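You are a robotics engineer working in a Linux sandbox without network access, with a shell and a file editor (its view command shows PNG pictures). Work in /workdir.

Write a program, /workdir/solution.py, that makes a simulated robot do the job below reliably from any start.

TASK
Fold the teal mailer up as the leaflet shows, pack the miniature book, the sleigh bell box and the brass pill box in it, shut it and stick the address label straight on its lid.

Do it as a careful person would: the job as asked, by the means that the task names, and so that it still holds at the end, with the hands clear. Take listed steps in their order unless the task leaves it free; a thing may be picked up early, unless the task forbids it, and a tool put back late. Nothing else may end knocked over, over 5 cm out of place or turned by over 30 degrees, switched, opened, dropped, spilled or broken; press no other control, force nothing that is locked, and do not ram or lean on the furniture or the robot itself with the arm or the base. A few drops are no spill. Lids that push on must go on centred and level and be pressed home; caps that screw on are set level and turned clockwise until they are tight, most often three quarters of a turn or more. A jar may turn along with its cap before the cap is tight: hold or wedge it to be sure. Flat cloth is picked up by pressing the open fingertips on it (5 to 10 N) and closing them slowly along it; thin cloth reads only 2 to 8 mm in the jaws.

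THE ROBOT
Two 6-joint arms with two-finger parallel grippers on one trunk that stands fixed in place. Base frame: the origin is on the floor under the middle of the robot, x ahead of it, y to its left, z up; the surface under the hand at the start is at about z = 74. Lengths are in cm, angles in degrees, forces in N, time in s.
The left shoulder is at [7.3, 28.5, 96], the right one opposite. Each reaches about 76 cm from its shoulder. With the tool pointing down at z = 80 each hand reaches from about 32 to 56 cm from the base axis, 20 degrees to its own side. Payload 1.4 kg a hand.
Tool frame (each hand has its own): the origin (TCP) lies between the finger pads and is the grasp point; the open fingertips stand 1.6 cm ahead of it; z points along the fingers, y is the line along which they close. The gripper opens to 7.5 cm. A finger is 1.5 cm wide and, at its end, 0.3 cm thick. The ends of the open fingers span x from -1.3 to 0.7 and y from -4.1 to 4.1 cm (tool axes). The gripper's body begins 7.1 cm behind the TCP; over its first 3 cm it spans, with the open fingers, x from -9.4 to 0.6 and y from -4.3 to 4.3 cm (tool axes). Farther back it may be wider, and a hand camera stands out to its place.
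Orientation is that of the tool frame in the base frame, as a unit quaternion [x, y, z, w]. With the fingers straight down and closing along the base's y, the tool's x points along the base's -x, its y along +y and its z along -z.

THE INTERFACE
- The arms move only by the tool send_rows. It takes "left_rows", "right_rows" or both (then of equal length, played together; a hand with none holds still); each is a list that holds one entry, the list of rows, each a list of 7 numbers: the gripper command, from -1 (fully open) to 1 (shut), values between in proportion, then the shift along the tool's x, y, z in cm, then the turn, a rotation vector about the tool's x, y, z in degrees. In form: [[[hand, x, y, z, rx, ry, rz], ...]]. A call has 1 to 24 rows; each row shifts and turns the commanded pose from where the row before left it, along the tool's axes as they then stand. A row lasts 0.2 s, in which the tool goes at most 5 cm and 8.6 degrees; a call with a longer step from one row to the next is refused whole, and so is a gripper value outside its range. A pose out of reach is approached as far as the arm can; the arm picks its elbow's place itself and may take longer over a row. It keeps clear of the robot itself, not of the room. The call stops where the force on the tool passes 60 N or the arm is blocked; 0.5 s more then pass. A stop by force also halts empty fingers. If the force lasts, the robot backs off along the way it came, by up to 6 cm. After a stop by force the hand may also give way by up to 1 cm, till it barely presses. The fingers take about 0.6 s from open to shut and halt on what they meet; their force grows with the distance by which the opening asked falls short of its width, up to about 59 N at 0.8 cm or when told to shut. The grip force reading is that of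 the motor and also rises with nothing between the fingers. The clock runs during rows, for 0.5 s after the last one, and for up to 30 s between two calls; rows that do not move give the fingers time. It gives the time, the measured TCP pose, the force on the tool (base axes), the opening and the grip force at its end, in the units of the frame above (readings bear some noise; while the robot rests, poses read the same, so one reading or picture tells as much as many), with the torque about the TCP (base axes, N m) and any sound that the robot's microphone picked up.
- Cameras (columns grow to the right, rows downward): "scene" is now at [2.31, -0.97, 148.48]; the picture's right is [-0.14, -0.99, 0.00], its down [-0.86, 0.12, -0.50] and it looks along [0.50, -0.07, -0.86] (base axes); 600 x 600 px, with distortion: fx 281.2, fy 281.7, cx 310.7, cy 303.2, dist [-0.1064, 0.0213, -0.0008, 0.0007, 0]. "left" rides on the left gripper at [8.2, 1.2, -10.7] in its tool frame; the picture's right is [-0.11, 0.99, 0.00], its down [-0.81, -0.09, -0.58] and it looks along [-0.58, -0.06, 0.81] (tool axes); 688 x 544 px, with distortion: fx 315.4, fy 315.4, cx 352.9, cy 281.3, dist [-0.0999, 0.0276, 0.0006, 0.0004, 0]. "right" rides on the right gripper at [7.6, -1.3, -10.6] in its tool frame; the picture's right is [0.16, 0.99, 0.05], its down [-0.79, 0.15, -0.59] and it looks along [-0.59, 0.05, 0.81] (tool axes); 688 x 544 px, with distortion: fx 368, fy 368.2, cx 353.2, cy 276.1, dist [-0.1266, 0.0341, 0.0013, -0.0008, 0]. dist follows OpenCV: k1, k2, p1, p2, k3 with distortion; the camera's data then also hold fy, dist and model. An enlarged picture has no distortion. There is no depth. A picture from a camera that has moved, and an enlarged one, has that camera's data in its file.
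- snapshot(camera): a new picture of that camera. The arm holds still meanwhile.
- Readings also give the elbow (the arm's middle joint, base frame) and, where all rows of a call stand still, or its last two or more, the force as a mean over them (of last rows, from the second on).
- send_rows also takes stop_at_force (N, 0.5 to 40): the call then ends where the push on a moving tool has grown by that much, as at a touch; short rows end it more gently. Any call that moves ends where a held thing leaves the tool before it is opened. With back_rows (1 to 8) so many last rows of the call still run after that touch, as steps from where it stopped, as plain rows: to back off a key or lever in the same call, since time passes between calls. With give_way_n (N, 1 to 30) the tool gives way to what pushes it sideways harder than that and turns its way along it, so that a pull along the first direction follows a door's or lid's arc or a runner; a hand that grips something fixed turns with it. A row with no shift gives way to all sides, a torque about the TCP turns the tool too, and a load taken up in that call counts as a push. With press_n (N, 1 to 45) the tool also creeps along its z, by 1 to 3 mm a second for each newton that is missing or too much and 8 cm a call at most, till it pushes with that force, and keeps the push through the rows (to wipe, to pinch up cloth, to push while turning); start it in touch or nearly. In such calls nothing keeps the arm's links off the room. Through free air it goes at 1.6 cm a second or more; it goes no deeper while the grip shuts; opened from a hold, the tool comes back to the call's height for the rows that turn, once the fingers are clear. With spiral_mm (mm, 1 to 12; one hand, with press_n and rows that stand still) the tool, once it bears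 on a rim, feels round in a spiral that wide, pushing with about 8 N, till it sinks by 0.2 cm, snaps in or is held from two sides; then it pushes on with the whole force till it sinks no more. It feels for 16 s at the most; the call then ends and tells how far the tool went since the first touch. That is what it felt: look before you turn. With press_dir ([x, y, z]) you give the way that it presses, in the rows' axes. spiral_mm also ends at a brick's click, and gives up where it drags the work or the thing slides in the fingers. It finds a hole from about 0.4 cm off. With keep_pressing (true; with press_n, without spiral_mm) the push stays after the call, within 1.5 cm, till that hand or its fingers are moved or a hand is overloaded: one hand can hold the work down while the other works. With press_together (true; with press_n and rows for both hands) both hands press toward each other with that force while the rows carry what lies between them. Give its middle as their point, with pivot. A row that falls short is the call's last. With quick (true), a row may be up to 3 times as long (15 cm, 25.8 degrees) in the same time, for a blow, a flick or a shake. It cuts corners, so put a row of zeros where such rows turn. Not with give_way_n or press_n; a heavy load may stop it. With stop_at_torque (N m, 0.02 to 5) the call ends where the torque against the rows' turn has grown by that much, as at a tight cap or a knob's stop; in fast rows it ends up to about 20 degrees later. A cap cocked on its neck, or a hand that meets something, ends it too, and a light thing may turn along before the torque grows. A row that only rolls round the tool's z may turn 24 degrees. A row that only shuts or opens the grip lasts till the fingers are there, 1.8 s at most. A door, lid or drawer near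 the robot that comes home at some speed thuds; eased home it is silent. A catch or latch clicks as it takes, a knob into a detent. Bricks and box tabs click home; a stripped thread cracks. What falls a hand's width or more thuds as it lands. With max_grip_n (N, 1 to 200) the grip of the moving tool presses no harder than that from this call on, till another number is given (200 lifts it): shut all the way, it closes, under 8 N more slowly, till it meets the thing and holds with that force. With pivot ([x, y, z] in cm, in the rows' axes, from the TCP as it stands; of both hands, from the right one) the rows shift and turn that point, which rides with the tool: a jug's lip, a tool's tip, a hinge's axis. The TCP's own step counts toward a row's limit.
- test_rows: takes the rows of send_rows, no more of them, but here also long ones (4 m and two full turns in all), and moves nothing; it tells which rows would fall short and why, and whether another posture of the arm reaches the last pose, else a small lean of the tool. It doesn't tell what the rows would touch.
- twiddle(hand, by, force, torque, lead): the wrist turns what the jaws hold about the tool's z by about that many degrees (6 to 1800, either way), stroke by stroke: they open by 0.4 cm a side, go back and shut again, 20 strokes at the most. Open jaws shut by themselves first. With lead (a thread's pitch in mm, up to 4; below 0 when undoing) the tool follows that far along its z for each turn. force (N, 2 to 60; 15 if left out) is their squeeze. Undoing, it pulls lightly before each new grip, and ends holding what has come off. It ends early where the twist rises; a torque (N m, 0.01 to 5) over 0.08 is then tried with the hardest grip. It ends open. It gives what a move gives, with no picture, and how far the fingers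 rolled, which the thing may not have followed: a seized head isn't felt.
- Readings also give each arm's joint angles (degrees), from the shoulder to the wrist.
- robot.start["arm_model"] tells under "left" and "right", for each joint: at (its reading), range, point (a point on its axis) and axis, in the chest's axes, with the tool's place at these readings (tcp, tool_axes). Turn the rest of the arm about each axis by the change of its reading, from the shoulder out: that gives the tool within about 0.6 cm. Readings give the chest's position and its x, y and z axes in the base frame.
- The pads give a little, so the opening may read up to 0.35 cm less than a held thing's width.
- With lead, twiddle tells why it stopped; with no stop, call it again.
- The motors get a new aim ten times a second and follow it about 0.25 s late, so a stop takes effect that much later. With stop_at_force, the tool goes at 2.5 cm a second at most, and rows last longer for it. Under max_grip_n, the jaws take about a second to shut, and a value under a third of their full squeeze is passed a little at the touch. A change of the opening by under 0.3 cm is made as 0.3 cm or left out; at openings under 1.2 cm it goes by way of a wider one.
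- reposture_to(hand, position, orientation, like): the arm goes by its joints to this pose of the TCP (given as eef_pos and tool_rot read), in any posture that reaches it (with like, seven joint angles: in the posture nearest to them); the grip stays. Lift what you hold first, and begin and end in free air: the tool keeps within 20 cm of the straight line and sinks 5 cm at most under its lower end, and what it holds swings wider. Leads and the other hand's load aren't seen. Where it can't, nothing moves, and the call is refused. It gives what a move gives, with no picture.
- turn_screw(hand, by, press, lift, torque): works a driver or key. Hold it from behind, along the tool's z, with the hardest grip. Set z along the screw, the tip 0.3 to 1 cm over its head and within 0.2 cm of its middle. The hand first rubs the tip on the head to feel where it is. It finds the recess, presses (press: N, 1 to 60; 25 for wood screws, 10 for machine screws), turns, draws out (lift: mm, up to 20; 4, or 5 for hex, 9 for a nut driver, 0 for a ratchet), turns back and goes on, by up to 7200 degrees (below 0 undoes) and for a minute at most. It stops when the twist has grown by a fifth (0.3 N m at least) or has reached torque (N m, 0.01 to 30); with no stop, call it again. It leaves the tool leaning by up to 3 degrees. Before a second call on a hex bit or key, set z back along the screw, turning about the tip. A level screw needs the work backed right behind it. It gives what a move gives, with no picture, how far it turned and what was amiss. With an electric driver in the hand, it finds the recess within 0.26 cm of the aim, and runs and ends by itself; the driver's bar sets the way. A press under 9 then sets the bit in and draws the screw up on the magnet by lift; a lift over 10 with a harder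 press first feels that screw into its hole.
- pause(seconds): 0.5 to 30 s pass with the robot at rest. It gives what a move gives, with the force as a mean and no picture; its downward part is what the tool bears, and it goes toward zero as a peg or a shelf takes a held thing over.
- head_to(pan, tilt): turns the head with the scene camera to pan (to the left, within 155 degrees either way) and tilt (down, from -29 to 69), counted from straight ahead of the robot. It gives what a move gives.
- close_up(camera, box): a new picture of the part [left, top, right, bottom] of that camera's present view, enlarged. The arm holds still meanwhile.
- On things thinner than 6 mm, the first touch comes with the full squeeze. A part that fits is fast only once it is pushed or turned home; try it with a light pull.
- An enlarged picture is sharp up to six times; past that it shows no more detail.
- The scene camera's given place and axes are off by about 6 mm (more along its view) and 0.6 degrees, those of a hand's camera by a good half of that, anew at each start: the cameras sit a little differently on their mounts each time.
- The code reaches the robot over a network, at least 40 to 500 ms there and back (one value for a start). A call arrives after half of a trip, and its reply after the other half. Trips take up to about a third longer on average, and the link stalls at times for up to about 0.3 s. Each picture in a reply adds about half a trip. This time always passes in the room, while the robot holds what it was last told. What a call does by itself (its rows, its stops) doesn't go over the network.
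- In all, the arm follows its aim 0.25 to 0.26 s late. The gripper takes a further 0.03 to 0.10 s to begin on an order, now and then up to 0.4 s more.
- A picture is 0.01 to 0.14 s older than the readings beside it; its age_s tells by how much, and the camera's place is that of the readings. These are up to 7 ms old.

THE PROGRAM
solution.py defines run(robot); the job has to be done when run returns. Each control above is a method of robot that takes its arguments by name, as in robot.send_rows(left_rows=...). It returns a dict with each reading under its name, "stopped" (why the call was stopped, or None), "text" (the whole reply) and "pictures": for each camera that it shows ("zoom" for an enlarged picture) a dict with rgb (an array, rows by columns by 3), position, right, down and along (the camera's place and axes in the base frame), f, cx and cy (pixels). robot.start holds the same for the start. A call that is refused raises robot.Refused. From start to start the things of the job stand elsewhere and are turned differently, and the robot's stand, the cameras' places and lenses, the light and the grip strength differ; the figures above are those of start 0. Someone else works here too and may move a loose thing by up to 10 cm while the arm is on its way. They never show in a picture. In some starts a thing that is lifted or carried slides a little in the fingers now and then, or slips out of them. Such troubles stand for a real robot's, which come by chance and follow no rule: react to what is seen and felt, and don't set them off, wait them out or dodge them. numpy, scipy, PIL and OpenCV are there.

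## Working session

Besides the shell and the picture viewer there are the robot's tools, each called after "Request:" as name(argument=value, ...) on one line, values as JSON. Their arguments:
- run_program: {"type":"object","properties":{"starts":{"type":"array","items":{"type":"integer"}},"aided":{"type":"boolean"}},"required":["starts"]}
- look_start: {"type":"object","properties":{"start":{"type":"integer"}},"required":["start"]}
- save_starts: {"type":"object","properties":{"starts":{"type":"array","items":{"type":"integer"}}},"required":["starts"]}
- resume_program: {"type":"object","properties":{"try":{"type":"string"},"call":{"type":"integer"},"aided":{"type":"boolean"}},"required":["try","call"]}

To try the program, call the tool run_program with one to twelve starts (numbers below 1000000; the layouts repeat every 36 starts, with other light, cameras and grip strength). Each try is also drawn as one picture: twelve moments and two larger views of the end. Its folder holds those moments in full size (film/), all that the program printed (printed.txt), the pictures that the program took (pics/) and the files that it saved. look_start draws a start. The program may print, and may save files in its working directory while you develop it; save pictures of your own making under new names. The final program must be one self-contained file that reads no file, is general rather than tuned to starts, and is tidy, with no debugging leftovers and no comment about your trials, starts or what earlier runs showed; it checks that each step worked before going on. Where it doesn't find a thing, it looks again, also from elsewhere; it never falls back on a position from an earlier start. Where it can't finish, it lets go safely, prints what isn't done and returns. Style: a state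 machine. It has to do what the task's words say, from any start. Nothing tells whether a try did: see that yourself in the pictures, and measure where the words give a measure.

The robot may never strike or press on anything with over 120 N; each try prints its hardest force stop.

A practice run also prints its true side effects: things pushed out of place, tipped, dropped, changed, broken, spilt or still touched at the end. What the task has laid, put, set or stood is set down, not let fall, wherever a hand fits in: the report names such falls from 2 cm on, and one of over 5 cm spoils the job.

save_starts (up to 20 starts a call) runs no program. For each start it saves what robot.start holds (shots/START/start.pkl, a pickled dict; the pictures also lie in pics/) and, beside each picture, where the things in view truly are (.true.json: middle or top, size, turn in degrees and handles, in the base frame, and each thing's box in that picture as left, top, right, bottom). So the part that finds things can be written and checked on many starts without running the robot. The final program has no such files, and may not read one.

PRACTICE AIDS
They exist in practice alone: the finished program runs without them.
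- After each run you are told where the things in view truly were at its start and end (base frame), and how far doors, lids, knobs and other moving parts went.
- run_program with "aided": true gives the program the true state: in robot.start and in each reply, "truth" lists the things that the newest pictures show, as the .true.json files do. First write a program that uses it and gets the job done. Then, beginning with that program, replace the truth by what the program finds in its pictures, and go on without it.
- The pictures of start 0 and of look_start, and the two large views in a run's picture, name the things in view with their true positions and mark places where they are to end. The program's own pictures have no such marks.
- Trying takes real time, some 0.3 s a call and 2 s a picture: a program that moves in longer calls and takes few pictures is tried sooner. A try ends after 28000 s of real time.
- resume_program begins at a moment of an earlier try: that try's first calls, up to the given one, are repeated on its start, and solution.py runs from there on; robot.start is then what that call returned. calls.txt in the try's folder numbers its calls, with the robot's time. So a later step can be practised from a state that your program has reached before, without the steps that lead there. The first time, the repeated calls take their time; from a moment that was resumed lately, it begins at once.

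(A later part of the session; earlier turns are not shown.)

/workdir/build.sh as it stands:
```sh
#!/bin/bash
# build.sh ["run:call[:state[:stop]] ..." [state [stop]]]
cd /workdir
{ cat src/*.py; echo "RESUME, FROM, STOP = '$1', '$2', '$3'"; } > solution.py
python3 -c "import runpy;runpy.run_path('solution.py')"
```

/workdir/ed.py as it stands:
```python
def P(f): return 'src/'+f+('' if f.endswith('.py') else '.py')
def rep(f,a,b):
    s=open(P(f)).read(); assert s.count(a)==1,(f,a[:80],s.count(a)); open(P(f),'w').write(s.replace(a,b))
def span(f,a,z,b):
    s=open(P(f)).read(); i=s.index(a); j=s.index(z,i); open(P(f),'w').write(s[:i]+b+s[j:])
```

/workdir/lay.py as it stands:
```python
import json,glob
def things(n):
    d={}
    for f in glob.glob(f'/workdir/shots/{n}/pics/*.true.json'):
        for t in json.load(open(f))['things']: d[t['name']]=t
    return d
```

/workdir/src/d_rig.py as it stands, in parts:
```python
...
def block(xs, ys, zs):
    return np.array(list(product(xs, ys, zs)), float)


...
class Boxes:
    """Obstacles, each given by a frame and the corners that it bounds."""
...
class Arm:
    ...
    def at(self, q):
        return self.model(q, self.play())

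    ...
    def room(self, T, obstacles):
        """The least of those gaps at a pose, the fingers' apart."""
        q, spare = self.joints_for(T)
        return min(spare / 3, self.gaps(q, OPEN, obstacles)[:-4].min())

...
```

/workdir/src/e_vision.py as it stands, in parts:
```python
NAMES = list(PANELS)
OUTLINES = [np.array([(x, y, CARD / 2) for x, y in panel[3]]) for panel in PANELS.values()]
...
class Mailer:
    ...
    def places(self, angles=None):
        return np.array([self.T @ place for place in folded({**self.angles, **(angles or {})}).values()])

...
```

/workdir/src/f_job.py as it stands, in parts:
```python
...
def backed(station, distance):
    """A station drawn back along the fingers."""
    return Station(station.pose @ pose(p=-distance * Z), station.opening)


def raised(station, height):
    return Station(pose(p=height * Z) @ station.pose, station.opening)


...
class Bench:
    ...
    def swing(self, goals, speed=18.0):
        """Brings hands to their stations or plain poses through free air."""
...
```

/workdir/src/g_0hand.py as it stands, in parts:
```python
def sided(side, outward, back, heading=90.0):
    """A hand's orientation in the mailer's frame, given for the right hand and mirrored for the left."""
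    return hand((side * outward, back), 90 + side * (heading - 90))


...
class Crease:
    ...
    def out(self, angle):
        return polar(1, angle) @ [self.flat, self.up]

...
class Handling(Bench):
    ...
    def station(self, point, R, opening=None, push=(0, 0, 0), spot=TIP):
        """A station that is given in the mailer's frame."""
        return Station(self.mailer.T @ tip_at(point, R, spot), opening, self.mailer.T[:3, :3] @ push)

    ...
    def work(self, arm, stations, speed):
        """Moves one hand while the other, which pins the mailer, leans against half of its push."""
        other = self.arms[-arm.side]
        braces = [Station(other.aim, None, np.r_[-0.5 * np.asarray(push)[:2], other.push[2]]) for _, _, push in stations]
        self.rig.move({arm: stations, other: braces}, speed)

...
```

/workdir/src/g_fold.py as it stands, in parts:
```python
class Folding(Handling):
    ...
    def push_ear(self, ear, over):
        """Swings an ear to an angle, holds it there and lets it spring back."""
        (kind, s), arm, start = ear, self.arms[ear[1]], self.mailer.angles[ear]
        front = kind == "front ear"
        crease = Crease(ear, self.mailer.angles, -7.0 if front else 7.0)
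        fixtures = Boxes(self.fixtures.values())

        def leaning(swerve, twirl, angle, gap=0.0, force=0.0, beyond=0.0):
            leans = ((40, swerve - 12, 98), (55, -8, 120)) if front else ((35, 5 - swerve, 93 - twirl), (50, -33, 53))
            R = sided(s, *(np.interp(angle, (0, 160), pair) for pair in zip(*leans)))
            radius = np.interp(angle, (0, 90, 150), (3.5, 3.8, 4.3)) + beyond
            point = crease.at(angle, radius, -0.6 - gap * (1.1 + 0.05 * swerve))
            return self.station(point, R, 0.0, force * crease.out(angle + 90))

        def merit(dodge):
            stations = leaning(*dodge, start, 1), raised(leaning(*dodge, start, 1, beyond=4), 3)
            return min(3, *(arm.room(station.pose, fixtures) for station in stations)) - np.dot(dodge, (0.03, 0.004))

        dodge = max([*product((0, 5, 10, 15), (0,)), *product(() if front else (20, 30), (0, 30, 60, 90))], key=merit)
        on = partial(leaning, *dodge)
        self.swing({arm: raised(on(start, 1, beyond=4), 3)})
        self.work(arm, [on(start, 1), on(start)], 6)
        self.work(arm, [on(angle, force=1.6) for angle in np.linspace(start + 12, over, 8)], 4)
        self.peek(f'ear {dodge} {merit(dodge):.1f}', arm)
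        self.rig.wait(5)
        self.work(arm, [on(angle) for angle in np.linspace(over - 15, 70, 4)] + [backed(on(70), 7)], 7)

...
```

```bash
cd /workdir && cat > e.py <<'E'
from ed import *
span('g_fold','''        fixtures = Boxes(self.fixtures.values())

        def leaning''','''        self.work(arm, [on(start, 1), on(start)], 6)''','''        fixtures = Boxes(self.fixtures.values())
        wing = Boxes([box for name, *box in zip(NAMES, self.mailer.places(), OUTLINES) if name == ("wing", s)])
        usual, last = ((40, -12, 98), (55, -8, 120)) if front else ((35, 5, 93), (50, -33, 53))
        dodges = block((40,), (-12, -7, -2, 3), (98,)) if front else block((22, 35), range(-35, 6, 10), (0, 45, 93, 120))

        def leaning(first, angle, gap=0.0, force=0.0, beyond=0.0):
            R = sided(s, *(np.interp(angle, (0, 160), pair) for pair in zip(first, last)))
            radius = np.interp(angle, (0, 90, 150), (3.5, 3.8, 4.3)) + beyond
            point = crease.at(angle, radius, -0.6 - gap * (1.1 + 0.05 * abs(first[1] - usual[1])))
            return self.station(point, R, 0.0, force * crease.out(angle + 90))

        def merit(first):
            stations = raised(leaning(first, start, 1, beyond=3), 3), leaning(first, start, 1), backed(leaning(first, 70), 7)
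            rooms = [min(arm.room(T, fixtures), 4 * arm.room(T, wing) + 2.5) for T, _, _ in stations]
            return min(2.5, *rooms) - np.abs(first - usual) @ (0.015, 0.015, 0.003)

        dodge = max(dodges, key=merit)
        on = partial(leaning, dodge)
        self.swing({arm: raised(on(start, 1, beyond=3), 3)})
''')
E
python3 e.py && ./build.sh && (python3 all.py "range(0,18)" "ears in" > o1.txt & python3 all.py "range(18,36)" "ears in" > o2.txt; wait; cat o1.txt o2.txt | sed -E 's/^([0-9]+).*(E\(.*\]).*/\1 \2/; s/\. / /g; s/ +/ /g' | sed -E "s/\['\[ 40 -12 98.\] 2.5', //" | tr -d "'[]" | cut -c1-120)
```

```text
0 E(43,-3,-90) 35 5 93. 2.5
1 E(40,-7,-90)  22 -15 0. 1.4
2 E(40,-4,-90) 40 -7 98. 2.4, 22 5 45. 2.2
 the left ears in: fix=1.6(lcam/feeder:1489)
3 E(40,-3,-90) 35 5 93. 2.5
4 E(40,1,-99)  22 -35 45. -0.1
 the left ears in: fix=1.3(lbody/feeder:1486)
5 E(42,5,-90) 22 5 45. 2.0
6 E(40,6,-90) 35 5 93. 2.5
7 E(40,-2,-90) 35 5 93. 2.5
8 E(40,2,-90)  40 -12 98. 1.9,  35 -35 93. 1.6
9 E(40,13,-90) 35 5 93. 2.0
 the left ears in: fix=1.2(lj5/carton:1485)
10 E(40,-10,-90)  40 -12 98. 1.9, 35 5 93. 2.5
11 E(40,5,-90) 35 5 93. 2.5
12 E(43,-9,-90)  35 -15 93. 1.6
13 E(40,5,-90) 35 5 93. 2.5
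14 E(40,5,-90) 35 5 93. 2.5
15 E(42,-0,-90)  35 -35 93. 1.6
16 E(40,-11,-90) 40 -2 98. 2.4, 35 5 93. 2.5
 the left ears in: fix=1.5(lcam/feeder:1489)
17 E(43,3,-90) 35 5 93. 2.5
18 E(43,10,-90) 35 5 93. 2.5
19 E(42,1,-90)  35 -15 93. 0.7
20 E(40,-3,-87)  22 -25 0. 1.1
21 E(43,-1,-90) 35 5 93. 2.3
22 E(41,1,-90) 35 5 93. 2.5
23 E(40,5,-90) 35 5 93. 2.5
24 E(40,3,-90) 35 5 93. 2.5
25 E(40,-0,-90)  35 -35 93. 1.5
26 E(40,-11,-90) 35 5 93. 0.6
 the left ears in: fix=1.0(lmotor/carton:1484)
27 E(40,-8,-90) 35 5 93. 2.2
 the left ears in: chest=2.0(Rcam:1486)
28 E(43,-3,-90) 35 5 93. 2.5
29 E(40,-0,-90)  40 -12 98. 2.2, 35 5 93. 2.5
30 E(44,13,-84)  40 -12 98. 1.1, 22 -5 45. 1.8
 the left ears in: fix=0.3(lcam/feeder:1489)
31 E(40,16,-90)  40 -12 98. 1.7,  35 5 120. -0.3
 the left ears in: fix=0.6(lcam/feeder:1489)
32 E(40,2,-90)  40 -12 98. 1.7, 35 5 93. 2.3
33 E(40,-3,-90) 35 5 93. 2.5
34 E(40,-15,-90)  35 5 120. 0.6
 the left ears in: fix=1.4(lfing/feeder:1484)
35 E(40,4,-90) 35 5 93. 2.5
```

Request:
run_program(starts=[1,26,28,33,34,20,12,2,5,31,4,19], aided=true)

```text
start 1: the program ran to its end; ended at 1513 s after 733 calls; force stops 0; side effects: none; picture: runs/118_start1/film.png
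truly, at the start (base frame, cm): teal mailer middle [34.4, -1.8, 73.3], turned -120.0 degrees; miniature book middle [23.1, -35.8, 74.7], turned 149.0 degrees; teal mailer inside top [34.7, -2.0, 73.5], turned -120.0 degrees; sleigh bell box middle [33.0, -47.7, 74.8], turned 46.0 degrees; brass pill box middle [25.4, -43.9, 74.6], turned 100.0 degrees; address label middle [47.0, 32.3, 80.7], turned -102.0 degrees; label feeder middle [50.6, 31.5, 76.9], turned -102.0 degrees; order tray middle [27.2, -41.9, 73.8], turned 51.0 degrees; teal mailer right back ear middle [36.0, -16.8, 73.3], turned to 0.0 degrees (shut 90.0, open 0.0); teal mailer right lid wing middle [44.3, -20.5, 73.3], turned to 0.0 degrees (shut 90.0, open 0.0); teal mailer right inner wall middle [24.3, -19.0, 73.3], turned to 0.0 degrees (shut 90.0, open 0.0); teal mailer right wall top middle [26.1, -16.0, 73.3], turned to 0.0 degrees (shut 90.0, open 0.0); teal mailer right outer wall middle [27.8, -13.0, 73.3], turned to -0.0 degrees (shut 90.0, open 0.0); mailing carton back flap middle [63.3, 22.2, 82.9], turned to 4.0 degrees (shut -90.0, open 60.0); teal mailer left inner wall middle [44.5, 15.4, 73.3], turned to 0.0 degrees (shut 90.0, open 0.0); teal mailer lid middle [49.9, -10.9, 73.3], turned to -0.0 degrees (shut 90.0, open 0.0)
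truly, at the end (base frame, cm): teal mailer middle [42.8, 6.2, 73.3], turned -88.0 degrees; address label middle [42.6, 6.5, 79.5], turned -87.0 degrees; order tray middle [27.7, -43.2, 73.8], turned 52.0 degrees; label feeder middle [50.6, 31.5, 76.9], turned -102.0 degrees; teal mailer left wall top middle [42.4, 15.7, 79.6], turned to 92.0 degrees (shut 90.0, open 0.0); teal mailer left front ear middle [39.1, 15.6, 76.4], turned to 89.7 degrees (shut 90.0, open 0.0); teal mailer left outer wall middle [42.4, 16.1, 76.5], turned to 89.6 degrees (shut 90.0, open 0.0); teal mailer left inner wall middle [42.4, 15.4, 76.5], turned to 87.4 degrees (shut 90.0, open 0.0); teal mailer left lid wing middle [42.5, 14.7, 77.1], turned to 94.9 degrees (shut 90.0, open 0.0); yellow t-shirt middle [62.8, -61.2, 76.8], its own corners (two of the hem, then the upper outer ends) [[63.9, -53.3, 73.7], [63.3, -60.6, 73.7], [52.2, -64.2, 73.7], [71.4, -57.3, 73.7]], the middle of its top edge [59.0, -69.0, 74.1], 20% lying open; clothes basket middle [61.9, -60.7, 77.3], turned 169.0 degrees
truly, parts that move: teal mailer right back ear turns from 90 (shut) to 0 (open) degrees: 0 at the start, -3.5 to 158.6 on the way, 89.5 at the end; teal mailer right lid wing turns from 90 (shut) to 0 (open) degrees: 0 at the start, -15.8 to 161.1 on the way, 93.2 at the end; teal mailer right inner wall turns from 90 (shut) to 0 (open) degrees: 0 at the start, 0 to 107.8 on the way, 87.7 at the end; teal mailer right wall top turns from 90 (shut) to 0 (open) degrees: 0 at the start, 0 to 92.3 on the way, 91.6 at the end; teal mailer right outer wall turns from 90 (shut) to 0 (open) degrees: -0 at the start, -1 to 90.7 on the way, 89.6 at the end; mailing carton back flap turns from -90 (shut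) to 60 (open) degrees: 4 at the start, 4 to 4 on the way, 4 at the end; teal mailer left inner wall turns from 90 (shut) to 0 (open) degrees: 0 at the start, 0 to 122.3 on the way, 87.4 at the end; teal mailer lid turns from 90 (shut) to 0 (open) degrees: -0 at the start, -5 to 91.5 on the way, 91.5 at the end
Trouble trying to pack the pill box: the pill box slipped from the fingers
Trouble trying to pack the book: the book is not in the fingers

start 26: the program ran to its end; ended at 1404 s after 697 calls; force stops 1, the hardest at 83 N; side effects: none; picture: runs/118_start26/film.png
truly, at the start (base frame, cm): teal mailer middle [35.4, -6.1, 75.0], turned -82.0 degrees; miniature book middle [40.5, -35.1, 76.2], turned -83.0 degrees; teal mailer inside top [35.8, -6.0, 75.2], turned -82.0 degrees; sleigh bell box middle [39.8, -51.0, 76.5], turned 13.0 degrees; brass pill box middle [40.9, -43.8, 76.3], turned -91.0 degrees; address label middle [31.7, 37.3, 82.4], turned -88.0 degrees; teal mailer left front ear middle [24.8, 4.6, 75.0], turned to -0.0 degrees (shut 90.0, open 0.0); teal mailer left outer wall middle [33.5, 6.8, 75.0], turned to -0.0 degrees (shut 90.0, open 0.0); teal mailer front wall middle [26.5, -7.4, 75.0], turned to 0.0 degrees (shut 90.0, open 0.0); teal mailer left wall top middle [33.0, 10.2, 75.0], turned to 0.0 degrees (shut 90.0, open 0.0); teal mailer left inner wall middle [32.5, 13.6, 75.0], turned to 0.0 degrees (shut 90.0, open 0.0); teal mailer left back ear middle [42.4, 7.2, 75.0], turned to 0.0 degrees (shut 90.0, open 0.0); teal mailer back wall middle [44.4, -4.8, 75.0], turned to -0.0 degrees (shut 90.0, open 0.0); teal mailer right front ear middle [28.3, -19.4, 75.0], turned to -0.0 degrees (shut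 90.0, open 0.0); teal mailer right inner wall middle [38.3, -25.8, 75.0], turned to 0.0 degrees (shut 90.0, open 0.0); teal mailer right wall top middle [37.8, -22.4, 75.0], turned to 0.0 degrees (shut 90.0, open 0.0)
truly, at the end (base frame, cm): teal mailer middle [38.4, 5.0, 75.0], turned -86.0 degrees; address label middle [38.2, 4.9, 81.3], turned -87.0 degrees; label feeder middle [35.4, 37.4, 78.6], turned -88.0 degrees; order tray middle [40.4, -42.8, 75.5], turned -172.0 degrees; mailing carton back flap middle [56.5, 30.7, 84.7], turned to 4.0 degrees (shut -90.0, open 60.0); mailing carton left flap middle [51.4, 21.3, 84.2], turned to 7.0 degrees (shut -90.0, open 60.0); teal mailer left wall top middle [37.8, 14.5, 81.3], turned to 91.3 degrees (shut 90.0, open 0.0); teal mailer left front ear middle [34.5, 14.2, 78.1], turned to 89.5 degrees (shut 90.0, open 0.0); teal mailer left outer wall middle [37.8, 14.8, 78.2], turned to 89.6 degrees (shut 90.0, open 0.0); teal mailer left inner wall middle [37.8, 14.1, 78.2], turned to 88.0 degrees (shut 90.0, open 0.0); teal mailer left lid wing middle [38.0, 13.4, 78.8], turned to 94.7 degrees (shut 90.0, open 0.0)
truly, parts that move: teal mailer left front ear turns from 90 (shut) to 0 (open) degrees: -0 at the start, -2.1 to 166.6 on the way, 89.5 at the end; teal mailer left outer wall turns from 90 (shut) to 0 (open) degrees: -0 at the start, -8.4 to 90.4 on the way, 89.6 at the end; teal mailer front wall turns from 90 (shut) to 0 (open) degrees: 0 at the start, 0 to 135.4 on the way, 89.4 at the end; teal mailer left wall top turns from 90 (shut) to 0 (open) degrees: 0 at the start, 0 to 91.3 on the way, 91.3 at the end; teal mailer left inner wall turns from 90 (shut) to 0 (open) degrees: 0 at the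 start, 0 to 105.1 on the way, 88 at the end; teal mailer left back ear turns from 90 (shut) to 0 (open) degrees: 0 at the start, -3.4 to 156.4 on the way, 89.5 at the end; teal mailer back wall turns from 90 (shut) to 0 (open) degrees: -0 at the start, -0.1 to 91.8 on the way, 90.8 at the end; teal mailer right front ear turns from 90 (shut) to 0 (open) degrees: -0 at the start, -2.1 to 166.8 on the way, 89.5 at the end
Trouble trying to roll the right side over: a move was cut short (stopped in row 2 (right hand): the force on the tool passed its limit at 83 N (the readings are from after the stop); the commanded pose is now the measured one)

start 28: the program ran to its end; ended at 1264 s after 694 calls; force stops 0; side effects: none; picture: runs/118_start28/film.png
truly, at the start (base frame, cm): teal mailer middle [47.7, -5.0, 74.1], turned -110.0 degrees; miniature book middle [48.5, -34.4, 75.3], turned -36.0 degrees; teal mailer inside top [48.1, -5.1, 74.2], turned -110.0 degrees; sleigh bell box middle [61.9, -41.0, 75.5], turned 47.0 degrees; brass pill box middle [56.9, -37.4, 75.3], turned -31.0 degrees; address label middle [51.1, 36.4, 81.4], turned -71.0 degrees; teal mailer left front ear middle [43.6, 9.5, 74.1], turned to -0.0 degrees (shut 90.0, open 0.0); teal mailer front wall middle [39.3, -1.8, 74.1], turned to 0.0 degrees (shut 90.0, open 0.0); teal mailer left outer wall middle [52.3, 7.2, 74.1], turned to -0.0 degrees (shut 90.0, open 0.0); teal mailer right front ear middle [35.1, -13.2, 74.1], turned to -0.0 degrees (shut 90.0, open 0.0); teal mailer left wall top middle [53.5, 10.5, 74.1], turned to 0.0 degrees (shut 90.0, open 0.0); teal mailer left inner wall middle [54.7, 13.7, 74.1], turned to 0.0 degrees (shut 90.0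, open 0.0); teal mailer right outer wall middle [43.2, -17.2, 74.1], turned to -0.0 degrees (shut 90.0, open 0.0); teal mailer left back ear middle [60.3, 3.2, 74.1], turned to 0.0 degrees (shut 90.0, open 0.0); teal mailer back wall middle [56.2, -8.2, 74.1], turned to -0.0 degrees (shut 90.0, open 0.0); teal mailer right wall top middle [42.0, -20.4, 74.1], turned to 0.0 degrees (shut 90.0, open 0.0)
truly, at the end (base frame, cm): teal mailer middle [42.1, 5.7, 74.1], turned -99.0 degrees; address label middle [42.3, 5.8, 80.3], turned -98.0 degrees; label feeder middle [54.5, 37.6, 77.7], turned -71.0 degrees; order tray middle [55.0, -37.1, 74.5], turned -134.0 degrees; teal mailer left wall top middle [43.6, 15.2, 80.4], turned to 91.1 degrees (shut 90.0, open 0.0); teal mailer left front ear middle [40.3, 15.6, 77.1], turned to 89.8 degrees (shut 90.0, open 0.0); teal mailer left outer wall middle [43.6, 15.5, 77.2], turned to 89.6 degrees (shut 90.0, open 0.0); teal mailer left inner wall middle [43.5, 14.8, 77.3], turned to 88.3 degrees (shut 90.0, open 0.0); teal mailer left lid wing middle [43.5, 14.2, 77.8], turned to 92.2 degrees (shut 90.0, open 0.0); mailing carton left flap middle [66.6, 37.9, 83.2], turned to 7.0 degrees (shut -90.0, open 60.0)
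truly, parts that move: teal mailer left front ear turns from 90 (shut) to 0 (open) degrees: -0 at the start, -1.8 to 163.6 on the way, 89.8 at the end; teal mailer front wall turns from 90 (shut) to 0 (open) degrees: 0 at the start, 0 to 135.2 on the way, 89.4 at the end; teal mailer left outer wall turns from 90 (shut) to 0 (open) degrees: -0 at the start, -1.5 to 90.5 on the way, 89.6 at the end; teal mailer right front ear turns from 90 (shut) to 0 (open) degrees: -0 at the start, -1.8 to 162.5 on the way, 89.7 at the end; teal mailer left wall top turns from 90 (shut) to 0 (open) degrees: 0 at the start, -0.1 to 94.2 on the way, 91.1 at the end; teal mailer left inner wall turns from 90 (shut) to 0 (open) degrees: 0 at the start, -0.1 to 109.9 on the way, 88.3 at the end; teal mailer right outer wall turns from 90 (shut) to 0 (open) degrees: -0 at the start, -0.8 to 90.7 on the way, 89.6 at the end; teal mailer left back ear turns from 90 (shut) to 0 (open) degrees: 0 at the start, -2.6 to 158.9 on the way, 89.5 at the end

start 33: the program ran to its end; ended at 1446 s after 746 calls; force stops 0; side effects: none; picture: runs/118_start33/film.png
truly, at the start (base frame, cm): teal mailer middle [37.6, -5.7, 74.5], turned -124.0 degrees; miniature book middle [31.3, -48.6, 75.8], turned -178.0 degrees; teal mailer inside top [37.9, -6.0, 74.7], turned -124.0 degrees; sleigh bell box middle [31.9, -33.2, 76.0], turned 90.0 degrees; brass pill box middle [31.8, -40.6, 75.9], turned -5.0 degrees; address label middle [40.1, 33.0, 81.9], turned -78.0 degrees; teal mailer front wall middle [30.1, -0.7, 74.5], turned to 0.0 degrees (shut 90.0, open 0.0); teal mailer right front ear middle [23.4, -10.8, 74.5], turned to -0.0 degrees (shut 90.0, open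 0.0); order tray middle [32.7, -40.6, 75.0], turned -1.0 degrees; teal mailer right inner wall middle [26.5, -22.3, 74.5], turned to 0.0 degrees (shut 90.0, open 0.0); teal mailer left front ear middle [36.9, 9.3, 74.5], turned to -0.0 degrees (shut 90.0, open 0.0); teal mailer right outer wall middle [30.4, -16.5, 74.5], turned to -0.0 degrees (shut 90.0, open 0.0); teal mailer right wall top middle [28.4, -19.4, 74.5], turned to 0.0 degrees (shut 90.0, open 0.0); teal mailer right back ear middle [38.3, -20.8, 74.5], turned to 0.0 degrees (shut 90.0, open 0.0); teal mailer left outer wall middle [44.8, 5.1, 74.5], turned to -0.0 degrees (shut 90.0, open 0.0); teal mailer back wall middle [45.1, -10.8, 74.5], turned to -0.0 degrees (shut 90.0, open 0.0)
truly, at the end (base frame, cm): teal mailer middle [45.0, 6.6, 74.5], turned -95.0 degrees; address label middle [44.1, 6.7, 80.7], turned -95.0 degrees; order tray middle [32.7, -40.7, 75.0], turned -1.0 degrees; label feeder middle [43.7, 33.7, 78.1], turned -78.0 degrees; teal mailer left wall top middle [45.9, 16.0, 80.8], turned to 91.3 degrees (shut 90.0, open 0.0); teal mailer left front ear middle [42.6, 16.3, 77.6], turned to 90.0 degrees (shut 90.0, open 0.0); teal mailer left outer wall middle [45.9, 16.4, 77.7], turned to 89.6 degrees (shut 90.0, open 0.0); teal mailer left inner wall middle [45.8, 15.7, 77.7], turned to 88.0 degrees (shut 90.0, open 0.0); teal mailer left lid wing middle [45.9, 15.1, 78.3], turned to 93.4 degrees (shut 90.0, open 0.0)
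truly, parts that move: teal mailer front wall turns from 90 (shut) to 0 (open) degrees: 0 at the start, 0 to 135.4 on the way, 89.4 at the end; teal mailer right front ear turns from 90 (shut) to 0 (open) degrees: -0 at the start, -2 to 163.7 on the way, 89.9 at the end; teal mailer right inner wall turns from 90 (shut) to 0 (open) degrees: 0 at the start, 0 to 109.9 on the way, 87.6 at the end; teal mailer left front ear turns from 90 (shut) to 0 (open) degrees: -0 at the start, -2 to 170.2 on the way, 90 at the end; teal mailer right outer wall turns from 90 (shut) to 0 (open) degrees: -0 at the start, -0.7 to 90.6 on the way, 89.6 at the end; teal mailer right wall top turns from 90 (shut) to 0 (open) degrees: 0 at the start, 0 to 98.5 on the way, 91.8 at the end; teal mailer right back ear turns from 90 (shut) to 0 (open) degrees: 0 at the start, -1.3 to 156 on the way, 89.5 at the end; teal mailer left outer wall turns from 90 (shut) to 0 (open) degrees: -0 at the start, -2.3 to 90.4 on the way, 89.6 at the end
Trouble trying to roll the right side over: the front and back walls do not stand upright

start 34: the program ran to its end; ended at 1497 s after 717 calls; force stops 0; side effects: none; picture: runs/118_start34/film.png
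truly, at the start (base frame, cm): teal mailer middle [33.9, -9.7, 74.3], turned -120.0 degrees; miniature book middle [25.3, -53.0, 75.5], turned -149.0 degrees; teal mailer inside top [34.2, -9.9, 74.5], turned -120.0 degrees; sleigh bell box middle [36.9, -45.5, 75.8], turned 108.0 degrees; brass pill box middle [30.9, -48.1, 75.6], turned -131.0 degrees; address label middle [35.8, 23.8, 81.7], turned -127.0 degrees; teal mailer front wall middle [26.0, -5.2, 74.3], turned to 0.0 degrees (shut 90.0, open 0.0); teal mailer right inner wall middle [24.1, -27.0, 74.3], turned to 0.0 degrees (shut 90.0, open 0.0); teal mailer right wall top middle [25.8, -24.0, 74.3], turned to 0.0 degrees (shut 90.0, open 0.0); teal mailer left front ear middle [32.1, 5.3, 74.3], turned to -0.0 degrees (shut 90.0, open 0.0); teal mailer right outer wall middle [27.5, -21.0, 74.3], turned to -0.0 degrees (shut 90.0, open 0.0); teal mailer right back ear middle [35.7, -24.6, 74.3], turned to 0.0 degrees (shut 90.0, open 0.0); teal mailer left outer wall middle [40.3, 1.6, 74.3], turned to -0.0 degrees (shut 90.0, open 0.0); teal mailer right front ear middle [20.2, -15.8, 74.3], turned to -0.0 degrees (shut 90.0, open 0.0); teal mailer left wall top middle [42.0, 4.7, 74.3], turned to 0.0 degrees (shut 90.0, open 0.0); teal mailer right lid wing middle [44.1, -28.2, 74.3], turned to 0.0 degrees (shut 90.0, open 0.0)
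truly, at the end (base frame, cm): teal mailer middle [42.5, -0.3, 74.3], turned -102.0 degrees; address label middle [42.2, 0.5, 80.5], turned -101.0 degrees; order tray middle [30.6, -50.2, 74.8], turned -51.0 degrees; label feeder middle [38.8, 21.6, 77.9], turned -127.0 degrees; mailing carton back flap middle [57.2, 20.1, 83.9], turned to 4.0 degrees (shut -90.0, open 60.0); yellow t-shirt middle [58.1, -66.3, 77.7], its own corners (two of the hem, then the upper outer ends) [[59.2, -58.5, 74.7], [58.5, -65.7, 74.7], [47.4, -69.2, 74.7], [66.7, -62.5, 74.7]], the middle of its top edge [54.2, -74.1, 75.1], 20% lying open; clothes basket middle [57.2, -65.9, 77.9], turned 169.0 degrees; teal mailer right wall top middle [40.5, -9.6, 80.6], turned to 90.0 degrees (shut 90.0, open 0.0)
truly, parts that move: teal mailer front wall turns from 90 (shut) to 0 (open) degrees: 0 at the start, 0 to 134.9 on the way, 89.4 at the end; teal mailer right inner wall turns from 90 (shut) to 0 (open) degrees: 0 at the start, 0 to 117.7 on the way, 89.3 at the end; teal mailer right wall top turns from 90 (shut) to 0 (open) degrees: 0 at the start, 0 to 90.7 on the way, 90 at the end; teal mailer left front ear turns from 90 (shut) to 0 (open) degrees: -0 at the start, -1.3 to 158 on the way, 89.6 at the end; teal mailer right outer wall turns from 90 (shut) to 0 (open) degrees: -0 at the start, -0.3 to 91.2 on the way, 89.6 at the end; teal mailer right back ear turns from 90 (shut) to 0 (open) degrees: 0 at the start, -3.9 to 157 on the way, 89.5 at the end; teal mailer left outer wall turns from 90 (shut) to 0 (open) degrees: -0 at the start, -6.3 to 90.5 on the way, 89.6 at the end; teal mailer right front ear turns from 90 (shut) to 0 (open) degrees: -0 at the start, -1.3 to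 169.4 on the way, 90 at the end

start 20: the program ran to its end; ended at 1628 s after 725 calls; force stops 0; side effects: none; picture: runs/118_start20/film.png
truly, at the start (base frame, cm): teal mailer middle [45.1, -0.3, 74.3], turned -69.0 degrees; miniature book middle [41.9, -32.5, 75.7], turned -178.0 degrees; teal mailer inside top [45.5, -0.2, 74.5], turned -69.0 degrees; sleigh bell box middle [57.2, -36.9, 75.9], turned 88.0 degrees; brass pill box middle [49.4, -32.5, 75.6], turned 61.0 degrees; address label middle [35.0, 37.6, 81.7], turned -113.0 degrees; label feeder middle [38.4, 36.1, 77.9], turned -113.0 degrees; teal mailer left inner wall middle [38.2, 18.3, 74.3], turned to 0.0 degrees (shut 90.0, open 0.0); mailing carton front flap middle [57.8, 27.6, 83.9], turned to 6.0 degrees (shut -90.0, open 60.0); mailing carton left flap middle [61.1, 37.9, 83.5], turned to 7.0 degrees (shut -90.0, open 60.0); teal mailer left wall top middle [39.4, 15.1, 74.3], turned to 0.0 degrees (shut 90.0, open 0.0); teal mailer left outer wall middle [40.6, 11.8, 74.3], turned to -0.0 degrees (shut 90.0, open 0.0); order tray middle [49.2, -34.7, 74.8], turned -92.0 degrees; teal mailer left front ear middle [32.5, 7.9, 74.3], turned to -0.0 degrees (shut 90.0, open 0.0); teal mailer left back ear middle [49.2, 14.1, 74.3], turned to 0.0 degrees (shut 90.0, open 0.0); mailing carton middle [63.9, 29.8, 77.3], turned -71.0 degrees
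truly, at the end (base frame, cm): teal mailer middle [40.3, 8.5, 74.3], turned -89.0 degrees; address label middle [39.6, 8.9, 80.5], turned -91.0 degrees; label feeder middle [38.6, 36.1, 77.9], turned -115.0 degrees; teal mailer left wall top middle [40.2, 18.0, 80.6], turned to 92.8 degrees (shut 90.0, open 0.0); order tray middle [49.2, -34.7, 74.8], turned -92.0 degrees; mailing carton left flap middle [61.1, 37.9, 83.5], turned to 7.0 degrees (shut -90.0, open 60.0); teal mailer left front ear middle [36.9, 18.0, 77.4], turned to 89.5 degrees (shut 90.0, open 0.0); teal mailer left outer wall middle [40.2, 18.3, 77.5], turned to 89.6 degrees (shut 90.0, open 0.0); mailing carton front flap middle [57.8, 27.6, 83.9], turned to 6.0 degrees (shut -90.0, open 60.0); teal mailer left inner wall middle [40.2, 17.6, 77.5], turned to 86.5 degrees (shut 90.0, open 0.0); teal mailer left lid wing middle [40.3, 17.0, 78.1], turned to 94.9 degrees (shut 90.0, open 0.0); teal mailer lid middle [40.4, 8.5, 80.4], turned to 91.5 degrees (shut 90.0, open 0.0)
truly, parts that move: teal mailer left inner wall turns from 90 (shut) to 0 (open) degrees: 0 at the start, 0 to 103.8 on the way, 86.5 at the end; mailing carton front flap turns from -90 (shut) to 60 (open) degrees: 6 at the start, 6 to 6 on the way, 6 at the end; mailing carton left flap turns from -90 (shut) to 60 (open) degrees: 7 at the start, 7 to 7 on the way, 7 at the end; teal mailer left wall top turns from 90 (shut) to 0 (open) degrees: 0 at the start, -0.1 to 99 on the way, 92.8 at the end; teal mailer left outer wall turns from 90 (shut) to 0 (open) degrees: -0 at the start, -0.9 to 90.5 on the way, 89.6 at the end; teal mailer left front ear turns from 90 (shut) to 0 (open) degrees: -0 at the start, -2.3 to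 156.6 on the way, 89.5 at the end; teal mailer left back ear turns from 90 (shut) to 0 (open) degrees: 0 at the start, -3.7 to 156.2 on the way, 89.5 at the end; teal mailer back wall turns from 90 (shut) to 0 (open) degrees: -0 at the start, -0.2 to 91.2 on the way, 90.8 at the end
Trouble trying to peel the label: the label is still on its feeder
Trouble trying to peel the label: the label is still on its feeder
Trouble trying to peel the label: the label is still on its feeder

start 12: the program ran to its end; ended at 1665 s after 828 calls; force stops 0; side effects: none; picture: runs/118_start12/film.png
truly, at the start (base frame, cm): teal mailer middle [45.2, -8.8, 73.9], turned -98.0 degrees; miniature book middle [43.6, -44.8, 75.2], turned 108.0 degrees; teal mailer inside top [45.6, -8.9, 74.1], turned -98.0 degrees; sleigh bell box middle [57.1, -44.1, 75.3], turned -65.0 degrees; brass pill box middle [50.8, -44.3, 75.2], turned 73.0 degrees; address label middle [53.9, 27.0, 81.3], turned -119.0 degrees; teal mailer left front ear middle [38.2, 4.5, 73.9], turned to -0.0 degrees (shut 90.0, open 0.0); teal mailer front wall middle [36.3, -7.5, 73.9], turned to 0.0 degrees (shut 90.0, open 0.0); teal mailer left outer wall middle [47.1, 4.0, 73.9], turned to -0.0 degrees (shut 90.0, open 0.0); teal mailer left wall top middle [47.7, 7.5, 73.9], turned to 0.0 degrees (shut 90.0, open 0.0); teal mailer right front ear middle [34.6, -19.5, 73.9], turned to -0.0 degrees (shut 90.0, open 0.0); teal mailer left inner wall middle [48.2, 10.9, 73.9], turned to 0.0 degrees (shut 90.0, open 0.0); teal mailer right outer wall middle [43.3, -21.7, 73.9], turned to -0.0 degrees (shut 90.0, open 0.0); teal mailer left back ear middle [55.8, 1.9, 73.9], turned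 to 0.0 degrees (shut 90.0, open 0.0); teal mailer back wall middle [54.2, -10.1, 73.9], turned to -0.0 degrees (shut 90.0, open 0.0); order tray middle [50.8, -45.1, 74.3], turned -87.0 degrees
truly, at the end (base frame, cm): teal mailer middle [41.8, 6.0, 73.9], turned -97.0 degrees; address label middle [42.2, 6.0, 80.2], turned -97.0 degrees; order tray middle [50.8, -45.0, 74.4], turned -88.0 degrees; teal mailer left wall top middle [42.9, 15.5, 80.2], turned to 90.5 degrees (shut 90.0, open 0.0); teal mailer left front ear middle [39.6, 15.8, 77.0], turned to 90.0 degrees (shut 90.0, open 0.0); teal mailer left outer wall middle [42.9, 15.8, 77.1], turned to 89.6 degrees (shut 90.0, open 0.0); teal mailer left inner wall middle [42.8, 15.1, 77.1], turned to 88.8 degrees (shut 90.0, open 0.0); teal mailer left lid wing middle [42.8, 14.5, 77.6], turned to 93.7 degrees (shut 90.0, open 0.0)
truly, parts that move: teal mailer left front ear turns from 90 (shut) to 0 (open) degrees: -0 at the start, -2.3 to 169.1 on the way, 90 at the end; teal mailer front wall turns from 90 (shut) to 0 (open) degrees: 0 at the start, 0 to 135.5 on the way, 89.4 at the end; teal mailer left outer wall turns from 90 (shut) to 0 (open) degrees: -0 at the start, -9.9 to 90.5 on the way, 89.6 at the end; teal mailer left wall top turns from 90 (shut) to 0 (open) degrees: 0 at the start, -4.4 to 91.3 on the way, 90.5 at the end; teal mailer right front ear turns from 90 (shut) to 0 (open) degrees: -0 at the start, -2.3 to 161.7 on the way, 89.8 at the end; teal mailer left inner wall turns from 90 (shut) to 0 (open) degrees: 0 at the start, -3.7 to 118.4 on the way, 88.8 at the end; teal mailer right outer wall turns from 90 (shut) to 0 (open) degrees: -0 at the start, -0 to 90.6 on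 the way, 89.6 at the end; teal mailer left back ear turns from 90 (shut) to 0 (open) degrees: 0 at the start, -1.4 to 160.5 on the way, 89.5 at the end

start 2: the program ran to its end; ended at 1315 s after 679 calls; force stops 0; side effects: none; picture: runs/118_start2/film.png
truly, at the start (base frame, cm): teal mailer middle [29.7, -0.2, 73.2], turned -109.0 degrees; miniature book middle [26.6, -33.2, 74.5], turned 117.0 degrees; teal mailer inside top [30.1, -0.3, 73.4], turned -109.0 degrees; sleigh bell box middle [34.2, -44.3, 74.7], turned 20.0 degrees; brass pill box middle [31.0, -38.3, 74.5], turned 173.0 degrees; address label middle [25.1, 30.8, 80.6], turned -85.0 degrees; mailing carton left flap middle [45.9, 33.9, 82.4], turned to 7.0 degrees (shut -90.0, open 60.0); mailing carton back flap middle [52.7, 42.2, 82.9], turned to 4.0 degrees (shut -90.0, open 60.0); order tray middle [30.2, -38.5, 73.7], turned -162.0 degrees; label feeder middle [28.8, 31.1, 76.8], turned -85.0 degrees; mailing carton front flap middle [55.7, 29.6, 82.9], turned to 6.0 degrees (shut -90.0, open 60.0); mailing carton middle [54.2, 35.9, 76.2], turned 13.0 degrees; mailing carton right flap middle [62.5, 37.9, 82.4], turned to 5.0 degrees (shut -90.0, open 60.0); teal mailer right inner wall middle [23.3, -19.0, 73.2], turned to 0.0 degrees (shut 90.0, open 0.0); teal mailer right back ear middle [34.3, -14.5, 73.2], turned to 0.0 degrees (shut 90.0, open 0.0); teal mailer right wall top middle [24.4, -15.8, 73.2], turned to 0.0 degrees (shut 90.0, open 0.0)
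truly, at the end (base frame, cm): teal mailer middle [41.6, 6.8, 73.2], turned -90.0 degrees; address label middle [25.1, 30.8, 80.6], turned -85.0 degrees; order tray middle [30.8, -39.0, 73.7], turned -161.0 degrees; mailing carton left flap middle [45.9, 33.9, 82.4], turned to 7.0 degrees (shut -90.0, open 60.0); label feeder middle [28.8, 31.1, 76.8], turned -85.0 degrees; mailing carton back flap middle [52.7, 42.2, 82.9], turned to 4.0 degrees (shut -90.0, open 60.0); mailing carton front flap middle [55.7, 29.6, 82.9], turned to 6.0 degrees (shut -90.0, open 60.0); mailing carton middle [54.2, 35.9, 76.2], turned 13.0 degrees; teal mailer left wall top middle [41.7, 16.4, 79.5], turned to 92.1 degrees (shut 90.0, open 0.0); mailing carton right flap middle [62.5, 37.9, 82.4], turned to 5.0 degrees (shut -90.0, open 60.0); teal mailer left front ear middle [38.4, 16.4, 76.3], turned to 89.8 degrees (shut 90.0, open 0.0); teal mailer left outer wall middle [41.7, 16.7, 76.4], turned to 89.6 degrees (shut 90.0, open 0.0); teal mailer left inner wall middle [41.7, 16.0, 76.4], turned to 87.2 degrees (shut 90.0, open 0.0); teal mailer left lid wing middle [41.8, 15.4, 77.0], turned to 93.4 degrees (shut 90.0, open 0.0)
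truly, parts that move: mailing carton left flap turns from -90 (shut) to 60 (open) degrees: 7 at the start, 7 to 7 on the way, 7 at the end; mailing carton back flap turns from -90 (shut) to 60 (open) degrees: 4 at the start, 4 to 4 on the way, 4 at the end; mailing carton front flap turns from -90 (shut) to 60 (open) degrees: 6 at the start, 6 to 6 on the way, 6 at the end; mailing carton right flap turns from -90 (shut) to 60 (open) degrees: 5 at the start, 5 to 5 on the way, 5 at the end; teal mailer right inner wall turns from 90 (shut) to 0 (open) degrees: 0 at the start, 0 to 107.5 on the way, 89.2 at the end; teal mailer right back ear turns from 90 (shut) to 0 (open) degrees: 0 at the start, -2.4 to 158 on the way, 89.5 at the end; teal mailer right wall top turns from 90 (shut) to 0 (open) degrees: 0 at the start, 0 to 97 on the way, 90.2 at the end; teal mailer left inner wall turns from 90 (shut) to 0 (open) degrees: 0 at the start, 0 to 102.3 on the way, 87.2 at the end
Trouble trying to peel the label: a move was cut short (out of reach)
Trouble trying to peel the label: a move was cut short (out of reach)
Trouble trying to peel the label: a move was cut short (out of reach)
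Trouble trying to peel the label: a move was cut short (out of reach)
Not done: peel the label

start 5: the program ran to its end; ended at 1362 s after 740 calls; force stops 0; side effects: none; picture: runs/118_start5/film.png
truly, at the start (base frame, cm): teal mailer middle [42.1, 12.0, 74.8], turned -112.0 degrees; miniature book middle [39.2, -24.6, 76.0], turned 156.0 degrees; teal mailer inside top [42.4, 11.9, 74.9], turned -112.0 degrees; sleigh bell box middle [53.9, -27.9, 76.1], turned -64.0 degrees; brass pill box middle [47.2, -28.0, 76.0], turned 169.0 degrees; address label middle [37.4, 43.3, 82.1], turned -101.0 degrees; teal mailer front wall middle [33.7, 15.3, 74.8], turned to 0.0 degrees (shut 90.0, open 0.0); teal mailer left front ear middle [38.2, 26.6, 74.8], turned to -0.0 degrees (shut 90.0, open 0.0); teal mailer left outer wall middle [46.8, 24.1, 74.8], turned to -0.0 degrees (shut 90.0, open 0.0); teal mailer right front ear middle [29.3, 4.0, 74.8], turned to -0.0 degrees (shut 90.0, open 0.0); teal mailer left wall top middle [48.1, 27.4, 74.8], turned to 0.0 degrees (shut 90.0, open 0.0); teal mailer back wall middle [50.5, 8.7, 74.8], turned to -0.0 degrees (shut 90.0, open 0.0); teal mailer right outer wall middle [37.3, -0.1, 74.8], turned to -0.0 degrees (shut 90.0, open 0.0); teal mailer left inner wall middle [49.4, 30.5, 74.8], turned to 0.0 degrees (shut 90.0, open 0.0); teal mailer left back ear middle [54.8, 20.0, 74.8], turned to 0.0 degrees (shut 90.0, open 0.0); teal mailer right wall top middle [36.0, -3.3, 74.8], turned to 0.0 degrees (shut 90.0, open 0.0)
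truly, at the end (base frame, cm): teal mailer middle [42.9, 6.4, 74.8], turned -101.0 degrees; address label middle [42.8, 6.7, 81.0], turned -102.0 degrees; label feeder middle [41.0, 42.6, 78.4], turned -101.0 degrees; mailing carton left flap middle [58.0, 36.4, 83.9], turned to 7.0 degrees (shut -90.0, open 60.0); order tray middle [47.1, -26.9, 75.2], turned -91.0 degrees; mailing carton back flap middle [63.3, 45.7, 84.4], turned to 4.0 degrees (shut -90.0, open 60.0); teal mailer left wall top middle [44.8, 15.7, 81.1], turned to 91.9 degrees (shut 90.0, open 0.0); teal mailer left front ear middle [41.6, 16.4, 77.8], turned to 89.8 degrees (shut 90.0, open 0.0); teal mailer left outer wall middle [44.9, 16.1, 77.9], turned to 89.6 degrees (shut 90.0, open 0.0); teal mailer left inner wall middle [44.7, 15.4, 77.9], turned to 87.5 degrees (shut 90.0, open 0.0); teal mailer left lid wing middle [44.7, 14.9, 78.5], turned to 90.9 degrees (shut 90.0, open 0.0)
truly, parts that move: teal mailer front wall turns from 90 (shut) to 0 (open) degrees: 0 at the start, 0 to 135 on the way, 89.4 at the end; teal mailer left front ear turns from 90 (shut) to 0 (open) degrees: -0 at the start, -1.4 to 163.5 on the way, 89.8 at the end; teal mailer left outer wall turns from 90 (shut) to 0 (open) degrees: -0 at the start, -0.4 to 90.5 on the way, 89.6 at the end; teal mailer right front ear turns from 90 (shut) to 0 (open) degrees: -0 at the start, -1.4 to 166 on the way, 89.8 at the end; teal mailer left wall top turns from 90 (shut) to 0 (open) degrees: 0 at the start, -0.1 to 98.6 on the way, 91.9 at the end; teal mailer back wall turns from 90 (shut) to 0 (open) degrees: -0 at the start, -0 to 91.2 on the way, 90.8 at the end; teal mailer right outer wall turns from 90 (shut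) to 0 (open) degrees: -0 at the start, -1.4 to 90.9 on the way, 89.6 at the end; teal mailer left inner wall turns from 90 (shut) to 0 (open) degrees: 0 at the start, 0 to 108.4 on the way, 87.5 at the end

start 31: the program ran to its end; ended at 1570 s after 703 calls; force stops 0; side effects: none; picture: runs/118_start31/film.png
truly, at the start (base frame, cm): teal mailer middle [34.9, 12.3, 73.4], turned -100.0 degrees; miniature book middle [36.9, -17.8, 74.8], turned -158.0 degrees; teal mailer inside top [35.2, 12.3, 73.6], turned -100.0 degrees; sleigh bell box middle [49.8, -16.3, 74.9], turned 90.0 degrees; brass pill box middle [42.7, -14.5, 74.7], turned 91.0 degrees; address label middle [22.6, 49.5, 80.8], turned -87.0 degrees; teal mailer right inner wall middle [31.5, -7.3, 73.4], turned to 0.0 degrees (shut 90.0, open 0.0); teal mailer left front ear middle [28.1, 25.8, 73.4], turned to -0.0 degrees (shut 90.0, open 0.0); teal mailer left outer wall middle [37.0, 25.2, 73.4], turned to -0.0 degrees (shut 90.0, open 0.0); teal mailer right wall top middle [32.1, -3.9, 73.4], turned to 0.0 degrees (shut 90.0, open 0.0); teal mailer left wall top middle [37.6, 28.6, 73.4], turned to 0.0 degrees (shut 90.0, open 0.0); teal mailer right outer wall middle [32.7, -0.5, 73.4], turned to -0.0 degrees (shut 90.0, open 0.0); teal mailer left inner wall middle [38.2, 32.0, 73.4], turned to 0.0 degrees (shut 90.0, open 0.0); teal mailer front wall middle [26.0, 13.9, 73.4], turned to 0.0 degrees (shut 90.0, open 0.0); order tray middle [43.8, -17.6, 73.9], turned -73.0 degrees; teal mailer left back ear middle [45.7, 22.8, 73.4], turned to 0.0 degrees (shut 90.0, open 0.0)
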